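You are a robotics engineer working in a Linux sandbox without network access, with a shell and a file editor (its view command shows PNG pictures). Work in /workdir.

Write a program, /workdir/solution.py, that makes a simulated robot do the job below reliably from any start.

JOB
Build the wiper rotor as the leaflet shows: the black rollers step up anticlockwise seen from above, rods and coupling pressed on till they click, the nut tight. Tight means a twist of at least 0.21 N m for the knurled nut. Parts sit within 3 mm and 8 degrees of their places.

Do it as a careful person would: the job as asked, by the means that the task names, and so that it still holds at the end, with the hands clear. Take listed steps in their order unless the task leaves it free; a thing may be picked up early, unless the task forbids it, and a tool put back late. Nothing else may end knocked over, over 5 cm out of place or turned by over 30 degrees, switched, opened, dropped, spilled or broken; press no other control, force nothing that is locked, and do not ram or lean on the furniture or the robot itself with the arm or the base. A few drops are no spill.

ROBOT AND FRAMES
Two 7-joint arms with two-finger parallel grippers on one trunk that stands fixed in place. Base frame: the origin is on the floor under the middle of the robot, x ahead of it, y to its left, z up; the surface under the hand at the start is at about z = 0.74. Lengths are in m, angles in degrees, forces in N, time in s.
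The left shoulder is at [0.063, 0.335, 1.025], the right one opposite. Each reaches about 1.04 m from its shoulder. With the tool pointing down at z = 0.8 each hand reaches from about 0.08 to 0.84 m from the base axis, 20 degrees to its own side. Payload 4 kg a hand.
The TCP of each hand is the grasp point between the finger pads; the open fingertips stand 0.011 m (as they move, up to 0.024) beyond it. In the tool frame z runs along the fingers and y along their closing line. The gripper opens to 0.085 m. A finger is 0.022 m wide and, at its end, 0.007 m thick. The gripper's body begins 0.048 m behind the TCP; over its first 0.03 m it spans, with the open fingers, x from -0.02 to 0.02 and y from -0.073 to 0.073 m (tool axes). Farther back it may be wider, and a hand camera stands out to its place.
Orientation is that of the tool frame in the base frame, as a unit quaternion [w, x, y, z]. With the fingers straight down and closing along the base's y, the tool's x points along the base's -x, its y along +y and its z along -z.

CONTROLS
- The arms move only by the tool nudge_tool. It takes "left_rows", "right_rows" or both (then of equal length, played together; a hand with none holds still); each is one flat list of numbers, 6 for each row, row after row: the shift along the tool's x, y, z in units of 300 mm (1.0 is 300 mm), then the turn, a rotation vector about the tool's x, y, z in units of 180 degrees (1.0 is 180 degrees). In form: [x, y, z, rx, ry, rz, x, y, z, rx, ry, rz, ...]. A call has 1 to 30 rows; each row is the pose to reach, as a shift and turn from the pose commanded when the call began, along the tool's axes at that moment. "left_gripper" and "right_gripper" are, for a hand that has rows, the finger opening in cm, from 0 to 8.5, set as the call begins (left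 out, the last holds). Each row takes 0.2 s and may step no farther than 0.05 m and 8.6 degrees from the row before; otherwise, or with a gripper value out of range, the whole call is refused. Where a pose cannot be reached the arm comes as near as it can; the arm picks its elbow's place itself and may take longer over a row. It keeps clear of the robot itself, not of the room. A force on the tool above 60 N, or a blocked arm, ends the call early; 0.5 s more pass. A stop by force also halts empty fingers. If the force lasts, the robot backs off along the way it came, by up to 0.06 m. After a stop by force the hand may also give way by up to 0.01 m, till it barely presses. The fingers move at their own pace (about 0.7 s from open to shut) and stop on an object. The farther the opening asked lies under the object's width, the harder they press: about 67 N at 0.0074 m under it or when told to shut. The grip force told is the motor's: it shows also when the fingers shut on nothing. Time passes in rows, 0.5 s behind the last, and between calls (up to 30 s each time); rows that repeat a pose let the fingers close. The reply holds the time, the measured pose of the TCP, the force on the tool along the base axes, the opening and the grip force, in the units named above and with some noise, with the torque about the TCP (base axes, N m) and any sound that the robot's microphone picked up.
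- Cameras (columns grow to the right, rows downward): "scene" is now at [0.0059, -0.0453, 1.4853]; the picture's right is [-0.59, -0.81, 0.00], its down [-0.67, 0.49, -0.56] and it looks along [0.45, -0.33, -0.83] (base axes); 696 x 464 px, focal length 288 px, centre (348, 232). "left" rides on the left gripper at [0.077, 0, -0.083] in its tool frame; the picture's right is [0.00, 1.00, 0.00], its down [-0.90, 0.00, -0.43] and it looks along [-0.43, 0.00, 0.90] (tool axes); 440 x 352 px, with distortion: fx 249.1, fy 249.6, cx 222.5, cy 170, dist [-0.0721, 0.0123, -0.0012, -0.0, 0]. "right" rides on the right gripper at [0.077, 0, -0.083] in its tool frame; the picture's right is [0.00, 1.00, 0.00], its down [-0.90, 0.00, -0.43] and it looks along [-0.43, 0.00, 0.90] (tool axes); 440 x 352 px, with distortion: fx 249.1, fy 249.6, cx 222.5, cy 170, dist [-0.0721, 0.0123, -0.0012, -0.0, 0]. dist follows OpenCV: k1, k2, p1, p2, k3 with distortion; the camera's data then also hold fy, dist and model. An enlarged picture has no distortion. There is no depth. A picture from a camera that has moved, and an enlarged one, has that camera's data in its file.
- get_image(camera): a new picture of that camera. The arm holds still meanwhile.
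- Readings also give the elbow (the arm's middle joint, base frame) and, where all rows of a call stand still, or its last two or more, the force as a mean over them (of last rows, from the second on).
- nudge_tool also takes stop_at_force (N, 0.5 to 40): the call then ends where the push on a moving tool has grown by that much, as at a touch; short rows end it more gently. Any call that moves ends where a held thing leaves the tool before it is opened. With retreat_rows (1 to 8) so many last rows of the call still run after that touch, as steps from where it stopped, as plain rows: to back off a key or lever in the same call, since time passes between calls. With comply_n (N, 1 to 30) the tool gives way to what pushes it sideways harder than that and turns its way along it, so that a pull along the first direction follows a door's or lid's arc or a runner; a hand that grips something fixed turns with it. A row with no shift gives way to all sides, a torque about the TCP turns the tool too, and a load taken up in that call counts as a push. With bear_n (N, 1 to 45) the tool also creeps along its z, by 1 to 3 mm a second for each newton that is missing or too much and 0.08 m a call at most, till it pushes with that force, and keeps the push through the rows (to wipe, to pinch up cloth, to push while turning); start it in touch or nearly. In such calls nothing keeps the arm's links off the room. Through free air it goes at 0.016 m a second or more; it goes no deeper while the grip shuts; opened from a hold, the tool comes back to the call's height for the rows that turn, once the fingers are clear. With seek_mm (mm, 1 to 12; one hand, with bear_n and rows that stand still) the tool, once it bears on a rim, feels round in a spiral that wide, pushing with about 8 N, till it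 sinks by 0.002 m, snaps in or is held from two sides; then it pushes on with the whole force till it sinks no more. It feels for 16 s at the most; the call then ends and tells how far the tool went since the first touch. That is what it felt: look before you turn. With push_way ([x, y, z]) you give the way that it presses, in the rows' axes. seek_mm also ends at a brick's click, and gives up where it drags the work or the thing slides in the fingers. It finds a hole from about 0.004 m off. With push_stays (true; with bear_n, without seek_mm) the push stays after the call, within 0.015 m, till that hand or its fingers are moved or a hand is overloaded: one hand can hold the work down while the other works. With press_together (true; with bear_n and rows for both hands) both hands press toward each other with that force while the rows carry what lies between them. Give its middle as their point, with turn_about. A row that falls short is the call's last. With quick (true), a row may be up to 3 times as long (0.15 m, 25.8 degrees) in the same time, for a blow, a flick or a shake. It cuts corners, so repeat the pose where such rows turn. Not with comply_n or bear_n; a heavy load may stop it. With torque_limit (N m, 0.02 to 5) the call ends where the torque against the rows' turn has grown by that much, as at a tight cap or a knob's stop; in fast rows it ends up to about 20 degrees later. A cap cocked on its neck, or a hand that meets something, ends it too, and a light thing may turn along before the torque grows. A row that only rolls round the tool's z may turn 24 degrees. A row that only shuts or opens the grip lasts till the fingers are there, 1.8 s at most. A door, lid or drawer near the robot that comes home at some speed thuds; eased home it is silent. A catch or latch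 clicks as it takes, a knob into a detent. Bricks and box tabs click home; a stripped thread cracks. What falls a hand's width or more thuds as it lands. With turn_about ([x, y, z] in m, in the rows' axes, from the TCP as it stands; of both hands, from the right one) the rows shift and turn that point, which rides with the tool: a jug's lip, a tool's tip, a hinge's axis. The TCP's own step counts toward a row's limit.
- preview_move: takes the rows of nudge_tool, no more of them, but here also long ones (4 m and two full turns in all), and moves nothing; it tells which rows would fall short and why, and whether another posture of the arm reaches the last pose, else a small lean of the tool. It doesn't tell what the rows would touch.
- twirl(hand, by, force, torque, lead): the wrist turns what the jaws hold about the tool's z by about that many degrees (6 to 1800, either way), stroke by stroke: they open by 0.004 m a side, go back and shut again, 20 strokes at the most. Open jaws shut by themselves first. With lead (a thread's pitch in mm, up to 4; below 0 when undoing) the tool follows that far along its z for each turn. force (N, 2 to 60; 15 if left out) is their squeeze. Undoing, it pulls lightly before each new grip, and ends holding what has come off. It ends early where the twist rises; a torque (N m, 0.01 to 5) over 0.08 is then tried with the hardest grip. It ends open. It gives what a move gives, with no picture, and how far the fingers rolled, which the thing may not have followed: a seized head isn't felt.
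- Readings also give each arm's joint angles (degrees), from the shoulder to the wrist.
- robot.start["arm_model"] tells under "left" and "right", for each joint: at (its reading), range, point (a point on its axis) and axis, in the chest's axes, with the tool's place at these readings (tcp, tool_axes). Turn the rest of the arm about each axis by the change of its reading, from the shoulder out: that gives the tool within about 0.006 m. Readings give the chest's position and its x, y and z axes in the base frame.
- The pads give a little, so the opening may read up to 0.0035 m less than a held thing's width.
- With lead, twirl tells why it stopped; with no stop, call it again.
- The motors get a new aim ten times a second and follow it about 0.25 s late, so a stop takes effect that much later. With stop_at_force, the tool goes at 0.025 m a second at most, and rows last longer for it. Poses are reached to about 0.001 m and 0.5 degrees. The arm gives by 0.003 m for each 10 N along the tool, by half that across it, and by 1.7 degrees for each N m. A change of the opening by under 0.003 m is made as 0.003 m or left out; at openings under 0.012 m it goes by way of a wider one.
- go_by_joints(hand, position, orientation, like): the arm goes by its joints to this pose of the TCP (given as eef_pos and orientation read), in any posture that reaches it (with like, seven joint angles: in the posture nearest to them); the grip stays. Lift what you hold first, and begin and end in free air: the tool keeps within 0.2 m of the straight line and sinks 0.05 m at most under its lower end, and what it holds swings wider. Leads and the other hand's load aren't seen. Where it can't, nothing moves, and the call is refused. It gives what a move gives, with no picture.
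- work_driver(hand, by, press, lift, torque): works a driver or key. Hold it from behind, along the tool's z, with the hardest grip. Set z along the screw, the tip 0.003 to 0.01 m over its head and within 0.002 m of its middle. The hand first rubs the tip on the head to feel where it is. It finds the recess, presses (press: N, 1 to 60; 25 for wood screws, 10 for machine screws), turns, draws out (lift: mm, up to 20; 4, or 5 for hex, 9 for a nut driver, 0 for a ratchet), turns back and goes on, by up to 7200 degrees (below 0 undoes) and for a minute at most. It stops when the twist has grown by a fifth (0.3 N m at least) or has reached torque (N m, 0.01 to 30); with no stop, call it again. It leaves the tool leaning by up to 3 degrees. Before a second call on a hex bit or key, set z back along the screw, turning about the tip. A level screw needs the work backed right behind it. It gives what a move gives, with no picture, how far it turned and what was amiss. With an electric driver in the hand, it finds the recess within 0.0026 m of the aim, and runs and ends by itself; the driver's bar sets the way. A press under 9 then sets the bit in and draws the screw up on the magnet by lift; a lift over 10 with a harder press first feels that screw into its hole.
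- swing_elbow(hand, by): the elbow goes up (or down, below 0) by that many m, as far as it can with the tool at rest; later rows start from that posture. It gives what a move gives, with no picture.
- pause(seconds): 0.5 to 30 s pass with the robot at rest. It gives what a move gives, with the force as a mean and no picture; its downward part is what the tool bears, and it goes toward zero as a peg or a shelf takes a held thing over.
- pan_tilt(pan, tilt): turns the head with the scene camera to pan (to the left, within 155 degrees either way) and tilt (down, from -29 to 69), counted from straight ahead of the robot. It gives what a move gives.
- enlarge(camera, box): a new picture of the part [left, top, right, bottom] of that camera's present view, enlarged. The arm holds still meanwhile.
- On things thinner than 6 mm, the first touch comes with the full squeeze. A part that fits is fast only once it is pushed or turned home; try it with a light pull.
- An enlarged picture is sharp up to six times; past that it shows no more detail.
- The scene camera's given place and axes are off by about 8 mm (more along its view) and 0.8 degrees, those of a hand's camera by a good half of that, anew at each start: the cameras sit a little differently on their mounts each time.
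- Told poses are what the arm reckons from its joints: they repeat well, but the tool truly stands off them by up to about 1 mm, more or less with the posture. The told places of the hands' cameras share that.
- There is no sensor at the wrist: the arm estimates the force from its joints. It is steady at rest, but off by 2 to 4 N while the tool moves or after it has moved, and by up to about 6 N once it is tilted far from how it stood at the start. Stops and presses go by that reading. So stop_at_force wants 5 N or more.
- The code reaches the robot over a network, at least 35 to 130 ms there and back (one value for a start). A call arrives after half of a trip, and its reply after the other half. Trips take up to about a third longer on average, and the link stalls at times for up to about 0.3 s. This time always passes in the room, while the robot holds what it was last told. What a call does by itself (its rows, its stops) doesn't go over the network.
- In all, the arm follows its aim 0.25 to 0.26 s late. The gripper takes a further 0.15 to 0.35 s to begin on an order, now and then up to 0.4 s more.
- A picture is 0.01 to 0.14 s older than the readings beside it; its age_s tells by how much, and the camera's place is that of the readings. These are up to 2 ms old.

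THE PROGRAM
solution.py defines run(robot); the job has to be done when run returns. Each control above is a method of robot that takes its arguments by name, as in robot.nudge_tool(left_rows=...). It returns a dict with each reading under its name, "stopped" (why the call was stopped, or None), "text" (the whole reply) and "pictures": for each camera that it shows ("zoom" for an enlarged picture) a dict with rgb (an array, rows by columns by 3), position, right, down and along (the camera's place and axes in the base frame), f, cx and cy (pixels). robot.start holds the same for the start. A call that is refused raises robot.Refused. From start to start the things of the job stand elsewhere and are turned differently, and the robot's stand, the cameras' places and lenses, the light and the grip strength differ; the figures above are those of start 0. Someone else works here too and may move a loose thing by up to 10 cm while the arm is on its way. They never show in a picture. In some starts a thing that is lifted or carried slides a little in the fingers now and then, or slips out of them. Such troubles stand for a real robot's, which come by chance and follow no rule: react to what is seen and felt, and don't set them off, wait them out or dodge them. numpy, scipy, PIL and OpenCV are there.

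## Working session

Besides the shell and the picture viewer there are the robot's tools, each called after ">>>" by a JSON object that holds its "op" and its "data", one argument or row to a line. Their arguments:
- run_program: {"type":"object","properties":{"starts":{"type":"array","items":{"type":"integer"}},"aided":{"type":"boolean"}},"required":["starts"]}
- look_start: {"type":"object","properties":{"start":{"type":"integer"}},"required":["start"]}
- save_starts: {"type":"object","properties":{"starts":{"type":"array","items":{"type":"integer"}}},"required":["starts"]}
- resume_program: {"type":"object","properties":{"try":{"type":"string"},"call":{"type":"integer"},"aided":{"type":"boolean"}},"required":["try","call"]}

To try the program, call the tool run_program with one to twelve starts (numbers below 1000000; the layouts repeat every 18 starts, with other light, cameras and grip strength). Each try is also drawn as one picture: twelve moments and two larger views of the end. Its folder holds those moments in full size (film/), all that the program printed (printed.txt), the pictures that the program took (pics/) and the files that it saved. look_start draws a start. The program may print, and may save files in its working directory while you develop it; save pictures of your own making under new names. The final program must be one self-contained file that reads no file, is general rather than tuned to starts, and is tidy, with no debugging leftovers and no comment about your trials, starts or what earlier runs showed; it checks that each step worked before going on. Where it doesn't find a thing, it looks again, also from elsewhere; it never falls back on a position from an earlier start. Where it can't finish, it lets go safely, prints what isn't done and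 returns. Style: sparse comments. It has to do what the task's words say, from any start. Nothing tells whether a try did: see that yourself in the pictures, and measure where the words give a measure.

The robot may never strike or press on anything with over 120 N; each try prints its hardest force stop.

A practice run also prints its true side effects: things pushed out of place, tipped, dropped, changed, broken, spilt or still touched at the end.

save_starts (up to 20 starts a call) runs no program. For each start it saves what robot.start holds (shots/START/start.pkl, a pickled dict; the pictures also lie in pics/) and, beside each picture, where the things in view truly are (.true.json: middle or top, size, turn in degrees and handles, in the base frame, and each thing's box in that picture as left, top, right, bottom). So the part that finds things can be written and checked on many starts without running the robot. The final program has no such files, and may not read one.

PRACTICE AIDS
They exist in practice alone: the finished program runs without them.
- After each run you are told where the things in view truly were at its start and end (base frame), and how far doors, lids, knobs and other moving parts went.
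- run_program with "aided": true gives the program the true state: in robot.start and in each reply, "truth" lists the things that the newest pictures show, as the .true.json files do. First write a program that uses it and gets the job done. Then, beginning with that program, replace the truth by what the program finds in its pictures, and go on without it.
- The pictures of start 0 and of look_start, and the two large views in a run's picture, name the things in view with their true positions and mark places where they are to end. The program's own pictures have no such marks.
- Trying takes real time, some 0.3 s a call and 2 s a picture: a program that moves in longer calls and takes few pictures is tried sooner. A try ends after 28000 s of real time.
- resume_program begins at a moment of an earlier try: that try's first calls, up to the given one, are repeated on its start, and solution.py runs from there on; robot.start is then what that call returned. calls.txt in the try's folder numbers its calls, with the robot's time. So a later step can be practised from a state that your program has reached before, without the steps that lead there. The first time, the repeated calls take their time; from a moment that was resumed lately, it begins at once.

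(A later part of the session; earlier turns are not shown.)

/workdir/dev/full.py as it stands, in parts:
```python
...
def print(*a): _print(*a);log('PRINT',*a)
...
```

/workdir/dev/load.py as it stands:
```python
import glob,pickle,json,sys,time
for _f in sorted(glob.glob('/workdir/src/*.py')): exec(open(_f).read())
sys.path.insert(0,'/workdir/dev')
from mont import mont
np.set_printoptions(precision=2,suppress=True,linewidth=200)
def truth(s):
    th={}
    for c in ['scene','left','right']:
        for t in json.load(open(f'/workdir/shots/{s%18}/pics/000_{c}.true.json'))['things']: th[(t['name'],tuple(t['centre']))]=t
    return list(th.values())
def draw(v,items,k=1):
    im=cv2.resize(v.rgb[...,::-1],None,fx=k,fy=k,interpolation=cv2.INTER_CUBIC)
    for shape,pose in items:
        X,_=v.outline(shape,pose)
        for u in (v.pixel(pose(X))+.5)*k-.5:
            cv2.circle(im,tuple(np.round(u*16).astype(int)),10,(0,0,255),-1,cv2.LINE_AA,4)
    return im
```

>>> {"op": "run_program", "data": {
  "starts": [0,1,4,8,13,15]
}}

```text
start 0: the program crashed; ended at 0 s after 0 calls; force stops 0; side effects: none; picture: runs/013_start0/film.png
truly, at the start (base frame, m): rotor shaft middle [0.406, -0.404, 0.836], turned -105.0 degrees; thrust ring middle [0.559, -0.084, 0.744], turned -110.0 degrees; short roller middle [0.312, -0.084, 0.75], turned -69.0 degrees; long roller middle [0.327, -0.025, 0.758], turned -45.0 degrees; long roller middle [0.488, 0.114, 0.758], turned 20.0 degrees; thrust ring middle [0.317, 0.078, 0.744], turned -102.0 degrees; long roller middle [0.384, -0.099, 0.758], turned -113.0 degrees; short roller middle [0.502, -0.061, 0.75], turned -170.0 degrees; long roller middle [0.539, -0.007, 0.758], turned -177.0 degrees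; thrust ring middle [0.318, 0.026, 0.744], turned 33.0 degrees; long roller middle [0.441, 0.015, 0.758], turned -103.0 degrees; long roller middle [0.432, -0.072, 0.758], turned 176.0 degrees; short roller middle [0.569, -0.167, 0.75], turned -55.0 degrees; top spider middle [0.453, -0.207, 0.75], turned -14.0 degrees; distributor dish middle [0.226, -0.484, 0.747], turned -95.0 degrees; guide rod middle [0.625, -0.235, 0.807], turned -90.0 degrees
truly, at the end (base frame, m): rotor shaft middle [0.406, -0.404, 0.836], turned -105.0 degrees; thrust ring middle [0.559, -0.084, 0.744], turned -110.0 degrees; short roller middle [0.312, -0.084, 0.75], turned -69.0 degrees; long roller middle [0.327, -0.025, 0.758], turned -45.0 degrees; long roller middle [0.488, 0.114, 0.758], turned 20.0 degrees; thrust ring middle [0.317, 0.078, 0.744], turned -102.0 degrees; long roller middle [0.384, -0.099, 0.758], turned -113.0 degrees; short roller middle [0.502, -0.061, 0.75], turned -170.0 degrees; long roller middle [0.539, -0.007, 0.758], turned -177.0 degrees; thrust ring middle [0.318, 0.026, 0.744], turned 33.0 degrees; long roller middle [0.441, 0.015, 0.758], turned -103.0 degrees; long roller middle [0.432, -0.072, 0.758], turned 176.0 degrees; short roller middle [0.569, -0.167, 0.75], turned -55.0 degrees; top spider middle [0.453, -0.207, 0.75], turned -14.0 degrees; distributor dish middle [0.226, -0.484, 0.747], turned -95.0 degrees; guide rod middle [0.625, -0.235, 0.807], turned -90.0 degrees
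self.opening,reply[self.side+'_grasp_force']),(s or '')[15:75],*snd)
    ~~~^^^^^^^^^^^^^^^^^^^^^^^^^^^^^^^^^^^^^^^^^^^^^^^^^^^^^^^^^^^^^^^^^^^^^^^^^^^^^^^^^^^^^^^^^^^^^^^^^^^^^^^^^^^^^^^^^^^^^^^^^^^^^^^^^^^^^^^^^^^^^^^^^^^^^^^^^^^^^^^^^^^^^^^^^^^^^^^^^^^^^^^^^^^^^^^^^^^^^^^^^^^^^^^^^^^^^^^^^^^^^^^^^^^^^^^^^^^^^^^^^
  File "solution.py", line 1304, in log
    def log(*a): print(*a,file=LOGF,flush=True)
                 ~~~~~^^^^^^^^^^^^^^^^^^^^^^^^^
TypeError: print() got an unexpected keyword argument 'file'

Traceback (most recent call last):
  File "solution.py", line 1363, in run
    try: _run(robot)
         ~~~~^^^^^^^
  File "solution.py", line 1294, in run
    job = Job(robot)
  File "solution.py", line 823, in __init__
    self.hand, self.spare = Hand(robot, 'right'), Hand(robot, 'left')
                            ~~~~^^^^^^^^^^^^^^^^
  File "solution.py", line 623, in __init__
    self.read(robot.start)
    ~~~~~~~~~^^^^^^^^^^^^^
  File "solution.py", line 1326, in _r
    log(f"{sys._getframe(1).f_code.co_name}<{sys._getframe(2).f_code.co_name}<{sys._getframe(3).f_code.co_name} t={reply['clock']:.1f}",self.tool.p,'F',self.force,'w %.1f g %.0f'%(self.opening,reply[self.side+'_grasp_force']),(s or '')[15:75],*snd)
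    ~~~^^^^^^^^^^^^^^^^^^^^^^^^^^^^^^^^^^^^^^^^^^^^^^^^^^^^^^^^^^^^^^^^^^^^^^^^^^^^^^^^^^^^^^^^^^^^^^^^^^^^^^^^^^^^^^^^^^^^^^^^^^^^^^^^^^^^^^^^^^^^^^^^^^^^^^^^^^^^^^^^^^^^^^^^^^^^^^^^^^^^^^^^^^^^^^^^^^^^^^^^^^^^^^^^^^^^^^^^^^^^^^^^^^^^^^^^^^^^^^^^^
  File "solution.py", line 1304, in log
    def log(*a): print(*a,file=LOGF,flush=True)
                 ~~~~~^^^^^^^^^^^^^^^^^^^^^^^^^
TypeError: print() got an unexpected keyword argument 'file'

During handling of the above exception, another exception occurred:

Traceback (most recent call last):
  File "solution.py", line 1364, in run
    except Exception: print(traceback.format_exc()[-600:])
                      ~~~~~^^^^^^^^^^^^^^^^^^^^^^^^^^^^^^^
  File "solution.py", line 1336, in print
    def print(*a): _print(*a);log('PRINT',*a)
                              ~~~^^^^^^^^^^^^
  File "solution.py", line 1304, in log
    def log(*a): print(*a,file=LOGF,flush=True)
                 ~~~~~^^^^^^^^^^^^^^^^^^^^^^^^^
TypeError: print() got an unexpected keyword argument 'file'

start 1: the program crashed; ended at 0 s after 0 calls; force stops 0; side effects: none; picture: runs/013_start1/film.png
truly, at the start (base frame, m): rotor shaft middle [0.733, -0.136, 0.836], turned -170.0 degrees; thrust ring middle [0.374, 0.112, 0.744], turned 93.0 degrees; short roller middle [0.473, -0.126, 0.75], turned -119.0 degrees; long roller middle [0.523, -0.034, 0.758], turned 122.0 degrees; long roller middle [0.524, 0.023, 0.758], turned 89.0 degrees; thrust ring middle [0.555, -0.175, 0.744], turned 100.0 degrees; long roller middle [0.613, -0.064, 0.758], turned 15.0 degrees; short roller middle [0.613, -0.147, 0.75], turned 84.0 degrees; long roller middle [0.465, -0.075, 0.758], turned 61.0 degrees; thrust ring middle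 [0.355, -0.019, 0.744], turned 115.0 degrees; long roller middle [0.406, -0.13, 0.758], turned -52.0 degrees; long roller middle [0.525, -0.112, 0.758], turned -5.0 degrees; short roller middle [0.655, 0.074, 0.75], turned 24.0 degrees; top spider middle [0.48, -0.328, 0.75], turned -98.0 degrees; distributor dish middle [0.43, -0.474, 0.747], turned 82.0 degrees; guide rod middle [0.775, -0.235, 0.807], turned -90.0 degrees
truly, at the end (base frame, m): rotor shaft middle [0.733, -0.136, 0.836], turned -170.0 degrees; thrust ring middle [0.374, 0.112, 0.744], turned 93.0 degrees; short roller middle [0.473, -0.126, 0.75], turned -119.0 degrees; long roller middle [0.523, -0.034, 0.758], turned 122.0 degrees; long roller middle [0.524, 0.023, 0.758], turned 89.0 degrees; thrust ring middle [0.555, -0.175, 0.744], turned 100.0 degrees; long roller middle [0.613, -0.064, 0.758], turned 15.0 degrees; short roller middle [0.613, -0.147, 0.75], turned 84.0 degrees; long roller middle [0.465, -0.075, 0.758], turned 61.0 degrees; thrust ring middle [0.355, -0.019, 0.744], turned 115.0 degrees; long roller middle [0.406, -0.13, 0.758], turned -52.0 degrees; long roller middle [0.525, -0.112, 0.758], turned -5.0 degrees; short roller middle [0.655, 0.074, 0.75], turned 24.0 degrees; top spider middle [0.48, -0.328, 0.75], turned -98.0 degrees; distributor dish middle [0.43, -0.474, 0.747], turned 82.0 degrees; guide rod middle [0.775, -0.235, 0.807], turned -90.0 degrees
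self.opening,reply[self.side+'_grasp_force']),(s or '')[15:75],*snd)
    ~~~^^^^^^^^^^^^^^^^^^^^^^^^^^^^^^^^^^^^^^^^^^^^^^^^^^^^^^^^^^^^^^^^^^^^^^^^^^^^^^^^^^^^^^^^^^^^^^^^^^^^^^^^^^^^^^^^^^^^^^^^^^^^^^^^^^^^^^^^^^^^^^^^^^^^^^^^^^^^^^^^^^^^^^^^^^^^^^^^^^^^^^^^^^^^^^^^^^^^^^^^^^^^^^^^^^^^^^^^^^^^^^^^^^^^^^^^^^^^^^^^^
  File "solution.py", line 1304, in log
    def log(*a): print(*a,file=LOGF,flush=True)
                 ~~~~~^^^^^^^^^^^^^^^^^^^^^^^^^
TypeError: print() got an unexpected keyword argument 'file'

Traceback (most recent call last):
  File "solution.py", line 1363, in run
    try: _run(robot)
         ~~~~^^^^^^^
  File "solution.py", line 1294, in run
    job = Job(robot)
  File "solution.py", line 823, in __init__
    self.hand, self.spare = Hand(robot, 'right'), Hand(robot, 'left')
                            ~~~~^^^^^^^^^^^^^^^^
  File "solution.py", line 623, in __init__
    self.read(robot.start)
    ~~~~~~~~~^^^^^^^^^^^^^
  File "solution.py", line 1326, in _r
    log(f"{sys._getframe(1).f_code.co_name}<{sys._getframe(2).f_code.co_name}<{sys._getframe(3).f_code.co_name} t={reply['clock']:.1f}",self.tool.p,'F',self.force,'w %.1f g %.0f'%(self.opening,reply[self.side+'_grasp_force']),(s or '')[15:75],*snd)
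    ~~~^^^^^^^^^^^^^^^^^^^^^^^^^^^^^^^^^^^^^^^^^^^^^^^^^^^^^^^^^^^^^^^^^^^^^^^^^^^^^^^^^^^^^^^^^^^^^^^^^^^^^^^^^^^^^^^^^^^^^^^^^^^^^^^^^^^^^^^^^^^^^^^^^^^^^^^^^^^^^^^^^^^^^^^^^^^^^^^^^^^^^^^^^^^^^^^^^^^^^^^^^^^^^^^^^^^^^^^^^^^^^^^^^^^^^^^^^^^^^^^^^
  File "solution.py", line 1304, in log
    def log(*a): print(*a,file=LOGF,flush=True)
                 ~~~~~^^^^^^^^^^^^^^^^^^^^^^^^^
TypeError: print() got an unexpected keyword argument 'file'

During handling of the above exception, another exception occurred:

Traceback (most recent call last):
  File "solution.py", line 1364, in run
    except Exception: print(traceback.format_exc()[-600:])
                      ~~~~~^^^^^^^^^^^^^^^^^^^^^^^^^^^^^^^
  File "solution.py", line 1336, in print
    def print(*a): _print(*a);log('PRINT',*a)
                              ~~~^^^^^^^^^^^^
  File "solution.py", line 1304, in log
    def log(*a): print(*a,file=LOGF,flush=True)
                 ~~~~~^^^^^^^^^^^^^^^^^^^^^^^^^
TypeError: print() got an unexpected keyword argument 'file'

start 4: the program crashed; ended at 0 s after 0 calls; force stops 0; side effects: none; picture: runs/013_start4/film.png
truly, at the start (base frame, m): rotor shaft middle [0.557, -0.215, 0.836], turned 82.0 degrees; thrust ring middle [0.71, -0.047, 0.744], turned -133.0 degrees; short roller middle [0.652, -0.089, 0.75], turned 135.0 degrees; long roller middle [0.432, 0.013, 0.758], turned -45.0 degrees; long roller middle [0.557, 0.045, 0.758], turned -7.0 degrees; thrust ring middle [0.424, -0.087, 0.744], turned -139.0 degrees; long roller middle [0.721, 0.006, 0.758], turned 150.0 degrees; short roller middle [0.579, -0.016, 0.75], turned 19.0 degrees; long roller middle [0.519, -0.008, 0.758], turned 6.0 degrees; thrust ring middle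 [0.657, 0.045, 0.744], turned 89.0 degrees; long roller middle [0.638, -0.023, 0.758], turned -134.0 degrees; long roller middle [0.341, 0.002, 0.758], turned 12.0 degrees; short roller middle [0.608, 0.069, 0.75], turned 7.0 degrees; top spider middle [0.38, -0.266, 0.75], turned 178.0 degrees; distributor dish middle [0.407, -0.371, 0.747], turned -64.0 degrees; guide rod middle [0.725, -0.235, 0.807], turned -90.0 degrees
truly, at the end (base frame, m): rotor shaft middle [0.557, -0.215, 0.836], turned 82.0 degrees; thrust ring middle [0.71, -0.047, 0.744], turned -133.0 degrees; short roller middle [0.652, -0.089, 0.75], turned 135.0 degrees; long roller middle [0.432, 0.013, 0.758], turned -45.0 degrees; long roller middle [0.557, 0.045, 0.758], turned -7.0 degrees; thrust ring middle [0.424, -0.087, 0.744], turned -139.0 degrees; long roller middle [0.721, 0.006, 0.758], turned 150.0 degrees; short roller middle [0.579, -0.016, 0.75], turned 19.0 degrees; long roller middle [0.519, -0.008, 0.758], turned 6.0 degrees; thrust ring middle [0.657, 0.045, 0.744], turned 89.0 degrees; long roller middle [0.638, -0.023, 0.758], turned -134.0 degrees; long roller middle [0.341, 0.002, 0.758], turned 12.0 degrees; short roller middle [0.608, 0.069, 0.75], turned 7.0 degrees; top spider middle [0.38, -0.266, 0.75], turned 178.0 degrees; distributor dish middle [0.407, -0.371, 0.747], turned -64.0 degrees; guide rod middle [0.725, -0.235, 0.807], turned -90.0 degrees
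self.opening,reply[self.side+'_grasp_force']),(s or '')[15:75],*snd)
    ~~~^^^^^^^^^^^^^^^^^^^^^^^^^^^^^^^^^^^^^^^^^^^^^^^^^^^^^^^^^^^^^^^^^^^^^^^^^^^^^^^^^^^^^^^^^^^^^^^^^^^^^^^^^^^^^^^^^^^^^^^^^^^^^^^^^^^^^^^^^^^^^^^^^^^^^^^^^^^^^^^^^^^^^^^^^^^^^^^^^^^^^^^^^^^^^^^^^^^^^^^^^^^^^^^^^^^^^^^^^^^^^^^^^^^^^^^^^^^^^^^^^
  File "solution.py", line 1304, in log
    def log(*a): print(*a,file=LOGF,flush=True)
                 ~~~~~^^^^^^^^^^^^^^^^^^^^^^^^^
TypeError: print() got an unexpected keyword argument 'file'

Traceback (most recent call last):
  File "solution.py", line 1363, in run
    try: _run(robot)
         ~~~~^^^^^^^
  File "solution.py", line 1294, in run
    job = Job(robot)
  File "solution.py", line 823, in __init__
    self.hand, self.spare = Hand(robot, 'right'), Hand(robot, 'left')
                            ~~~~^^^^^^^^^^^^^^^^
  File "solution.py", line 623, in __init__
    self.read(robot.start)
    ~~~~~~~~~^^^^^^^^^^^^^
  File "solution.py", line 1326, in _r
    log(f"{sys._getframe(1).f_code.co_name}<{sys._getframe(2).f_code.co_name}<{sys._getframe(3).f_code.co_name} t={reply['clock']:.1f}",self.tool.p,'F',self.force,'w %.1f g %.0f'%(self.opening,reply[self.side+'_grasp_force']),(s or '')[15:75],*snd)
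    ~~~^^^^^^^^^^^^^^^^^^^^^^^^^^^^^^^^^^^^^^^^^^^^^^^^^^^^^^^^^^^^^^^^^^^^^^^^^^^^^^^^^^^^^^^^^^^^^^^^^^^^^^^^^^^^^^^^^^^^^^^^^^^^^^^^^^^^^^^^^^^^^^^^^^^^^^^^^^^^^^^^^^^^^^^^^^^^^^^^^^^^^^^^^^^^^^^^^^^^^^^^^^^^^^^^^^^^^^^^^^^^^^^^^^^^^^^^^^^^^^^^^
  File "solution.py", line 1304, in log
    def log(*a): print(*a,file=LOGF,flush=True)
                 ~~~~~^^^^^^^^^^^^^^^^^^^^^^^^^
TypeError: print() got an unexpected keyword argument 'file'

During handling of the above exception, another exception occurred:

Traceback (most recent call last):
  File "solution.py", line 1364, in run
    except Exception: print(traceback.format_exc()[-600:])
                      ~~~~~^^^^^^^^^^^^^^^^^^^^^^^^^^^^^^^
  File "solution.py", line 1336, in print
    def print(*a): _print(*a);log('PRINT',*a)
                              ~~~^^^^^^^^^^^^
  File "solution.py", line 1304, in log
    def log(*a): print(*a,file=LOGF,flush=True)
                 ~~~~~^^^^^^^^^^^^^^^^^^^^^^^^^
TypeError: print() got an unexpected keyword argument 'file'

start 8: the program crashed; ended at 0 s after 0 calls; force stops 0; side effects: none; picture: runs/013_start8/film.png
truly, at the start (base frame, m): rotor shaft middle [0.682, -0.119, 0.836], turned 175.0 degrees; thrust ring middle [0.588, 0.126, 0.744], turned 124.0 degrees; short roller middle [0.467, 0.087, 0.75], turned 154.0 degrees; long roller middle [0.726, 0.09, 0.758], turned 109.0 degrees; long roller middle [0.393, -0.387, 0.758], turned -126.0 degrees; thrust ring middle [0.514, 0.08, 0.744], turned -23.0 degrees; long roller middle [0.783, -0.063, 0.758], turned -130.0 degrees; short roller middle [0.375, -0.155, 0.75], turned -106.0 degrees; long roller middle [0.674, 0.158, 0.758], turned -4.0 degrees; thrust ring middle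 [0.474, 0.14, 0.744], turned -22.0 degrees; long roller middle [0.476, 0.0, 0.758], turned 64.0 degrees; long roller middle [0.664, -0.014, 0.758], turned 42.0 degrees; short roller middle [0.573, -0.119, 0.75], turned 107.0 degrees; top spider middle [0.479, -0.291, 0.75], turned -86.0 degrees; distributor dish middle [0.496, -0.13, 0.747], turned -5.0 degrees; guide rod middle [0.775, -0.185, 0.807], turned -90.0 degrees
truly, at the end (base frame, m): rotor shaft middle [0.682, -0.119, 0.836], turned 175.0 degrees; thrust ring middle [0.588, 0.126, 0.744], turned 124.0 degrees; short roller middle [0.467, 0.087, 0.75], turned 154.0 degrees; long roller middle [0.726, 0.09, 0.758], turned 109.0 degrees; long roller middle [0.393, -0.387, 0.758], turned -126.0 degrees; thrust ring middle [0.514, 0.08, 0.744], turned -23.0 degrees; long roller middle [0.783, -0.063, 0.758], turned -130.0 degrees; short roller middle [0.375, -0.155, 0.75], turned -106.0 degrees; long roller middle [0.674, 0.158, 0.758], turned -4.0 degrees; thrust ring middle [0.474, 0.14, 0.744], turned -22.0 degrees; long roller middle [0.476, 0.0, 0.758], turned 64.0 degrees; long roller middle [0.664, -0.014, 0.758], turned 42.0 degrees; short roller middle [0.573, -0.119, 0.75], turned 107.0 degrees; top spider middle [0.479, -0.291, 0.75], turned -86.0 degrees; distributor dish middle [0.496, -0.13, 0.747], turned -5.0 degrees; guide rod middle [0.775, -0.185, 0.807], turned -90.0 degrees
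self.opening,reply[self.side+'_grasp_force']),(s or '')[15:75],*snd)
    ~~~^^^^^^^^^^^^^^^^^^^^^^^^^^^^^^^^^^^^^^^^^^^^^^^^^^^^^^^^^^^^^^^^^^^^^^^^^^^^^^^^^^^^^^^^^^^^^^^^^^^^^^^^^^^^^^^^^^^^^^^^^^^^^^^^^^^^^^^^^^^^^^^^^^^^^^^^^^^^^^^^^^^^^^^^^^^^^^^^^^^^^^^^^^^^^^^^^^^^^^^^^^^^^^^^^^^^^^^^^^^^^^^^^^^^^^^^^^^^^^^^^
  File "solution.py", line 1304, in log
    def log(*a): print(*a,file=LOGF,flush=True)
                 ~~~~~^^^^^^^^^^^^^^^^^^^^^^^^^
TypeError: print() got an unexpected keyword argument 'file'

Traceback (most recent call last):
  File "solution.py", line 1363, in run
    try: _run(robot)
         ~~~~^^^^^^^
  File "solution.py", line 1294, in run
    job = Job(robot)
  File "solution.py", line 823, in __init__
    self.hand, self.spare = Hand(robot, 'right'), Hand(robot, 'left')
                            ~~~~^^^^^^^^^^^^^^^^
  File "solution.py", line 623, in __init__
    self.read(robot.start)
    ~~~~~~~~~^^^^^^^^^^^^^
  File "solution.py", line 1326, in _r
    log(f"{sys._getframe(1).f_code.co_name}<{sys._getframe(2).f_code.co_name}<{sys._getframe(3).f_code.co_name} t={reply['clock']:.1f}",self.tool.p,'F',self.force,'w %.1f g %.0f'%(self.opening,reply[self.side+'_grasp_force']),(s or '')[15:75],*snd)
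    ~~~^^^^^^^^^^^^^^^^^^^^^^^^^^^^^^^^^^^^^^^^^^^^^^^^^^^^^^^^^^^^^^^^^^^^^^^^^^^^^^^^^^^^^^^^^^^^^^^^^^^^^^^^^^^^^^^^^^^^^^^^^^^^^^^^^^^^^^^^^^^^^^^^^^^^^^^^^^^^^^^^^^^^^^^^^^^^^^^^^^^^^^^^^^^^^^^^^^^^^^^^^^^^^^^^^^^^^^^^^^^^^^^^^^^^^^^^^^^^^^^^^
  File "solution.py", line 1304, in log
    def log(*a): print(*a,file=LOGF,flush=True)
                 ~~~~~^^^^^^^^^^^^^^^^^^^^^^^^^
TypeError: print() got an unexpected keyword argument 'file'

During handling of the above exception, another exception occurred:

Traceback (most recent call last):
  File "solution.py", line 1364, in run
    except Exception: print(traceback.format_exc()[-600:])
                      ~~~~~^^^^^^^^^^^^^^^^^^^^^^^^^^^^^^^
  File "solution.py", line 1336, in print
    def print(*a): _print(*a);log('PRINT',*a)
                              ~~~^^^^^^^^^^^^
  File "solution.py", line 1304, in log
    def log(*a): print(*a,file=LOGF,flush=True)
                 ~~~~~^^^^^^^^^^^^^^^^^^^^^^^^^
TypeError: print() got an unexpected keyword argument 'file'

start 13: the program crashed; ended at 0 s after 0 calls; force stops 0; side effects: none; picture: runs/013_start13/film.png
truly, at the start (base frame, m): rotor shaft middle [0.517, -0.153, 0.836], turned -105.0 degrees; thrust ring middle [0.632, -0.177, 0.744], turned -83.0 degrees; short roller middle [0.384, -0.105, 0.75], turned 91.0 degrees; long roller middle [0.743, 0.039, 0.758], turned 31.0 degrees; long roller middle [0.514, -0.03, 0.758], turned -37.0 degrees; thrust ring middle [0.553, -0.312, 0.744], turned 16.0 degrees; long roller middle [0.621, -0.032, 0.758], turned -32.0 degrees; short roller middle [0.529, 0.03, 0.75], turned 164.0 degrees; long roller middle [0.391, -0.024, 0.758], turned 177.0 degrees; thrust ring middle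 [0.348, -0.241, 0.744], turned -36.0 degrees; long roller middle [0.629, -0.086, 0.758], turned 164.0 degrees; long roller middle [0.392, -0.156, 0.758], turned 111.0 degrees; short roller middle [0.679, -0.142, 0.75], turned -51.0 degrees; top spider middle [0.438, -0.307, 0.75], turned -97.0 degrees; distributor dish middle [0.403, -0.484, 0.747], turned -76.0 degrees; guide rod middle [0.725, -0.285, 0.807], turned -90.0 degrees
truly, at the end (base frame, m): rotor shaft middle [0.517, -0.153, 0.836], turned -105.0 degrees; thrust ring middle [0.632, -0.177, 0.744], turned -83.0 degrees; short roller middle [0.384, -0.105, 0.75], turned 91.0 degrees; long roller middle [0.743, 0.039, 0.758], turned 31.0 degrees; long roller middle [0.514, -0.03, 0.758], turned -37.0 degrees; thrust ring middle [0.553, -0.312, 0.744], turned 16.0 degrees; long roller middle [0.621, -0.032, 0.758], turned -32.0 degrees; short roller middle [0.529, 0.03, 0.75], turned 164.0 degrees; long roller middle [0.391, -0.024, 0.758], turned 177.0 degrees; thrust ring middle [0.348, -0.241, 0.744], turned -36.0 degrees; long roller middle [0.629, -0.086, 0.758], turned 164.0 degrees; long roller middle [0.392, -0.156, 0.758], turned 111.0 degrees; short roller middle [0.679, -0.142, 0.75], turned -51.0 degrees; top spider middle [0.438, -0.307, 0.75], turned -97.0 degrees; distributor dish middle [0.403, -0.484, 0.747], turned -76.0 degrees; guide rod middle [0.725, -0.285, 0.807], turned -90.0 degrees
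self.opening,reply[self.side+'_grasp_force']),(s or '')[15:75],*snd)
    ~~~^^^^^^^^^^^^^^^^^^^^^^^^^^^^^^^^^^^^^^^^^^^^^^^^^^^^^^^^^^^^^^^^^^^^^^^^^^^^^^^^^^^^^^^^^^^^^^^^^^^^^^^^^^^^^^^^^^^^^^^^^^^^^^^^^^^^^^^^^^^^^^^^^^^^^^^^^^^^^^^^^^^^^^^^^^^^^^^^^^^^^^^^^^^^^^^^^^^^^^^^^^^^^^^^^^^^^^^^^^^^^^^^^^^^^^^^^^^^^^^^^
  File "solution.py", line 1304, in log
    def log(*a): print(*a,file=LOGF,flush=True)
                 ~~~~~^^^^^^^^^^^^^^^^^^^^^^^^^
TypeError: print() got an unexpected keyword argument 'file'

Traceback (most recent call last):
  File "solution.py", line 1363, in run
    try: _run(robot)
         ~~~~^^^^^^^
  File "solution.py", line 1294, in run
    job = Job(robot)
  File "solution.py", line 823, in __init__
    self.hand, self.spare = Hand(robot, 'right'), Hand(robot, 'left')
                            ~~~~^^^^^^^^^^^^^^^^
  File "solution.py", line 623, in __init__
    self.read(robot.start)
    ~~~~~~~~~^^^^^^^^^^^^^
  File "solution.py", line 1326, in _r
    log(f"{sys._getframe(1).f_code.co_name}<{sys._getframe(2).f_code.co_name}<{sys._getframe(3).f_code.co_name} t={reply['clock']:.1f}",self.tool.p,'F',self.force,'w %.1f g %.0f'%(self.opening,reply[self.side+'_grasp_force']),(s or '')[15:75],*snd)
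    ~~~^^^^^^^^^^^^^^^^^^^^^^^^^^^^^^^^^^^^^^^^^^^^^^^^^^^^^^^^^^^^^^^^^^^^^^^^^^^^^^^^^^^^^^^^^^^^^^^^^^^^^^^^^^^^^^^^^^^^^^^^^^^^^^^^^^^^^^^^^^^^^^^^^^^^^^^^^^^^^^^^^^^^^^^^^^^^^^^^^^^^^^^^^^^^^^^^^^^^^^^^^^^^^^^^^^^^^^^^^^^^^^^^^^^^^^^^^^^^^^^^^
  File "solution.py", line 1304, in log
    def log(*a): print(*a,file=LOGF,flush=True)
                 ~~~~~^^^^^^^^^^^^^^^^^^^^^^^^^
TypeError: print() got an unexpected keyword argument 'file'

During handling of the above exception, another exception occurred:

Traceback (most recent call last):
  File "solution.py", line 1364, in run
    except Exception: print(traceback.format_exc()[-600:])
                      ~~~~~^^^^^^^^^^^^^^^^^^^^^^^^^^^^^^^
  File "solution.py", line 1336, in print
    def print(*a): _print(*a);log('PRINT',*a)
                              ~~~^^^^^^^^^^^^
  File "solution.py", line 1304, in log
    def log(*a): print(*a,file=LOGF,flush=True)
                 ~~~~~^^^^^^^^^^^^^^^^^^^^^^^^^
TypeError: print() got an unexpected keyword argument 'file'

start 15: the program crashed; ended at 0 s after 0 calls; force stops 0; side effects: none; picture: runs/013_start15/film.png
truly, at the start (base frame, m): rotor shaft middle [0.338, -0.35, 0.836], turned -37.0 degrees; thrust ring middle [0.354, 0.018, 0.744], turned 77.0 degrees; short roller middle [0.433, 0.031, 0.75], turned 134.0 degrees; long roller middle [0.536, 0.103, 0.758], turned 9.0 degrees; long roller middle [0.57, -0.068, 0.758], turned 78.0 degrees; thrust ring middle [0.486, 0.011, 0.744], turned -112.0 degrees; long roller middle [0.685, -0.041, 0.758], turned -61.0 degrees; short roller middle [0.308, -0.036, 0.75], turned 175.0 degrees; long roller middle [0.272, 0.065, 0.758], turned 90.0 degrees; thrust ring middle [0.613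, -0.12, 0.744], turned -68.0 degrees; long roller middle [0.669, -0.09, 0.758], turned -102.0 degrees; long roller middle [0.6, -0.257, 0.758], turned -62.0 degrees; short roller middle [0.538, -0.26, 0.75], turned -135.0 degrees; top spider middle [0.422, -0.141, 0.75], turned -165.0 degrees; distributor dish middle [0.603, -0.346, 0.747], turned -84.0 degrees; guide rod middle [0.675, -0.235, 0.807], turned -90.0 degrees
truly, at the end (base frame, m): rotor shaft middle [0.338, -0.35, 0.836], turned -37.0 degrees; thrust ring middle [0.354, 0.018, 0.744], turned 77.0 degrees; short roller middle [0.433, 0.031, 0.75], turned 134.0 degrees; long roller middle [0.536, 0.103, 0.758], turned 9.0 degrees; long roller middle [0.57, -0.068, 0.758], turned 78.0 degrees; thrust ring middle [0.486, 0.011, 0.744], turned -112.0 degrees; long roller middle [0.685, -0.041, 0.758], turned -61.0 degrees; short roller middle [0.308, -0.036, 0.75], turned 175.0 degrees; long roller middle [0.272, 0.065, 0.758], turned 90.0 degrees; thrust ring middle [0.613, -0.12, 0.744], turned -68.0 degrees; long roller middle [0.669, -0.09, 0.758], turned -102.0 degrees; long roller middle [0.6, -0.257, 0.758], turned -62.0 degrees; short roller middle [0.538, -0.26, 0.75], turned -135.0 degrees; top spider middle [0.422, -0.141, 0.75], turned -165.0 degrees; distributor dish middle [0.603, -0.346, 0.747], turned -84.0 degrees; guide rod middle [0.675, -0.235, 0.807], turned -90.0 degrees
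self.opening,reply[self.side+'_grasp_force']),(s or '')[15:75],*snd)
    ~~~^^^^^^^^^^^^^^^^^^^^^^^^^^^^^^^^^^^^^^^^^^^^^^^^^^^^^^^^^^^^^^^^^^^^^^^^^^^^^^^^^^^^^^^^^^^^^^^^^^^^^^^^^^^^^^^^^^^^^^^^^^^^^^^^^^^^^^^^^^^^^^^^^^^^^^^^^^^^^^^^^^^^^^^^^^^^^^^^^^^^^^^^^^^^^^^^^^^^^^^^^^^^^^^^^^^^^^^^^^^^^^^^^^^^^^^^^^^^^^^^^
  File "solution.py", line 1304, in log
    def log(*a): print(*a,file=LOGF,flush=True)
                 ~~~~~^^^^^^^^^^^^^^^^^^^^^^^^^
TypeError: print() got an unexpected keyword argument 'file'

Traceback (most recent call last):
  File "solution.py", line 1363, in run
    try: _run(robot)
         ~~~~^^^^^^^
  File "solution.py", line 1294, in run
    job = Job(robot)
  File "solution.py", line 823, in __init__
    self.hand, self.spare = Hand(robot, 'right'), Hand(robot, 'left')
                            ~~~~^^^^^^^^^^^^^^^^
  File "solution.py", line 623, in __init__
    self.read(robot.start)
    ~~~~~~~~~^^^^^^^^^^^^^
  File "solution.py", line 1326, in _r
    log(f"{sys._getframe(1).f_code.co_name}<{sys._getframe(2).f_code.co_name}<{sys._getframe(3).f_code.co_name} t={reply['clock']:.1f}",self.tool.p,'F',self.force,'w %.1f g %.0f'%(self.opening,reply[self.side+'_grasp_force']),(s or '')[15:75],*snd)
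    ~~~^^^^^^^^^^^^^^^^^^^^^^^^^^^^^^^^^^^^^^^^^^^^^^^^^^^^^^^^^^^^^^^^^^^^^^^^^^^^^^^^^^^^^^^^^^^^^^^^^^^^^^^^^^^^^^^^^^^^^^^^^^^^^^^^^^^^^^^^^^^^^^^^^^^^^^^^^^^^^^^^^^^^^^^^^^^^^^^^^^^^^^^^^^^^^^^^^^^^^^^^^^^^^^^^^^^^^^^^^^^^^^^^^^^^^^^^^^^^^^^^^
  File "solution.py", line 1304, in log
    def log(*a): print(*a,file=LOGF,flush=True)
                 ~~~~~^^^^^^^^^^^^^^^^^^^^^^^^^
TypeError: print() got an unexpected keyword argument 'file'

During handling of the above exception, another exception occurred:

Traceback (most recent call last):
  File "solution.py", line 1364, in run
    except Exception: print(traceback.format_exc()[-600:])
                      ~~~~~^^^^^^^^^^^^^^^^^^^^^^^^^^^^^^^
  File "solution.py", line 1336, in print
    def print(*a): _print(*a);log('PRINT',*a)
                              ~~~^^^^^^^^^^^^
  File "solution.py", line 1304, in log
    def log(*a): print(*a,file=LOGF,flush=True)
                 ~~~~~^^^^^^^^^^^^^^^^^^^^^^^^^
TypeError: print() got an unexpected keyword argument 'file'
```

```bash
cd /workdir && sed -i "s/^def log(\*a): print(\*a,file=LOGF,flush=True)/def log(*a): LOGF.write(' '.join(map(str,a))+'\\\\n');LOGF.flush()/" dev/debug.py && grep -n "def log" dev/debug.py && cat dev/t7.py && python - <<'E'
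import pickle,json
s=pickle.load(open('shots/0/start.pkl','rb'))
print(s.keys()); print(s['text'][:600])
import glob
for t in json.load(open('shots/0/pics/000_scene.true.json'))['things']: print(t['name'],t['centre'],t.get('size'),t.get('turn'))
E
ls runs; ls runs/009_start2 | head -20
```

```text
5:def log(*a): LOGF.write(' '.join(map(str,a))+'\n');LOGF.flush()
exec(open('/workdir/dev/load.py').read())
from scipy.optimize import least_squares
ims=[]
for s in [0,1,4,15]:
    sv,cal,poses=pickle.load(open(f'runs/006_start{s}/cal.pkl','rb'))
    V=[View(p,np.zeros(6)) for p in cal]
    for v in V: v.boxes=np.delete(gripper_boxes(85),range(1,7),0)
    shape=DISC+BOSSES+SHAFT
    P=[fit([v],shape,Pose(*p),(5,5,5,1,1,2)) for v,p in zip(V,poses)]
    seen=[v.eye.local(p.p) for v,p in zip(V,P)]
    sp=vec(3,3,4,.5,.5,.5)
    def res(x): return np.concatenate([(v.told.varied(x[:6])(c)-x[6:])/.5 for v,c in zip(V,seen)]+[x[:6]/sp,[(x[8]-BENCH)/1]])
    x=least_squares(res,np.r_[np.zeros(6),P[0].p]).x
    t0=time.time()
    pose,trim=fit(V,shape,upright(x[6:],P[0].yaw),(5,5,1,0,0,3),trim=x[:6],trim_spread=sp,prior=upright((x[6],x[7],BENCH),P[0].yaw))
    print(s,x,'\n  ',trim,pose.p,pose.yaw,[round(v.support(shape,pose),2) for v in V],time.time()-t0)
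    print('   ',[fit([v],shape,pose,(3,3,3,0,0,2)).p-pose.p for v in V])
    ims+=[draw(v,[(shape,pose)]) for v in V]
mont(ims,4,'pics/a.png')
dict_keys(['stopped', 'text', 'clock', 'left_eef_pos', 'left_orientation', 'left_force', 'left_ft_torque', 'left_opening', 'left_grasp_force', 'left_joint angles', 'left_elbow', 'right_eef_pos', 'right_orientation', 'right_force', 'right_ft_torque', 'right_opening', 'right_grasp_force', 'right_joint angles', 'right_elbow', 'chest position', 'chest axes', 'head pan, tilt', 'pictures', 'arm_model'])
clock: 0.0
left_eef_pos: [0.5433, -0.0035, 1.0601]
left_orientation: [0.0, 0.001, 1.0, 0.0]
left_force: [0.0, 0.0, 0.0]
left_ft_torque: [0.0, 0.0, 0.0]
left_opening: 0.0853
left_grasp_force: 0.0
left_joint angles: [31.5, 40.9, -7.8, 44.7, 5.1, 94.6, 143.0]
left_elbow: [0.2971, 0.1912, 1.3432]
right_eef_pos: [0.4601, -0.3997, 1.0812]
right_orientation: [0.0, 0.0, 1.0, 0.0]
right_force: [0.0, 0.0, 0.0]
right_ft_torque: [0.0, 0.0, 0.0]
right_opening: 0.0853
right_grasp_force: 0.1
right_joint angles: [33.3, 18.2, 60.2, 86.5, -15.8, 84.5, -152.8]
right_elbow: [0.179, -0.2619, 1.4229]
chest position
rotor shaft [0.406, -0.404, 0.836] [0.12, 0.12, 0.192] None
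thrust ring [0.559, -0.084, 0.744] [0.022, 0.022, 0.009] None
short roller [0.312, -0.084, 0.75] [0.026, 0.026, 0.02] None
long roller [0.327, -0.025, 0.758] [0.026, 0.026, 0.036] None
long roller [0.488, 0.114, 0.758] [0.026, 0.026, 0.036] None
thrust ring [0.317, 0.078, 0.744] [0.022, 0.022, 0.009] None
long roller [0.384, -0.099, 0.758] [0.026, 0.026, 0.036] None
short roller [0.502, -0.061, 0.75] [0.026, 0.026, 0.02] None
long roller [0.539, -0.007, 0.758] [0.026, 0.026, 0.036] None
thrust ring [0.318, 0.026, 0.744] [0.022, 0.022, 0.009] None
long roller [0.441, 0.015, 0.758] [0.026, 0.026, 0.036] None
long roller [0.432, -0.072, 0.758] [0.026, 0.026, 0.036] None
short roller [0.569, -0.167, 0.75] [0.026, 0.026, 0.02] None
top spider [0.453, -0.207, 0.75] [0.098, 0.088, 0.02] None
distributor dish [0.226, -0.484, 0.747] [0.054, 0.054, 0.014] None
guide rod [0.625, -0.235, 0.807] [0.01, 0.01, 0.135] None
002_start1
003_start4
004_start4
005_start0
005_start1
005_start12
005_start13
005_start17
005_start2
005_start5
005_start8
006_start0
006_start1
006_start15
006_start4
007_start4
008_start2
008_start22
008_start5
009_start2
009_start4
009_start5
010_start2
011_start2
012_start2
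013_start0
013_start1
013_start13
013_start15
013_start4
013_start8
calls.txt
film
film.png
log.txt
o000.jpg
o001.jpg
o002.jpg
o003.jpg
o004.jpg
o005.jpg
o006.jpg
o007.jpg
o008.jpg
o009.jpg
o010.jpg
o011.jpg
o012.jpg
o013.jpg
o014.jpg
o015.jpg
```

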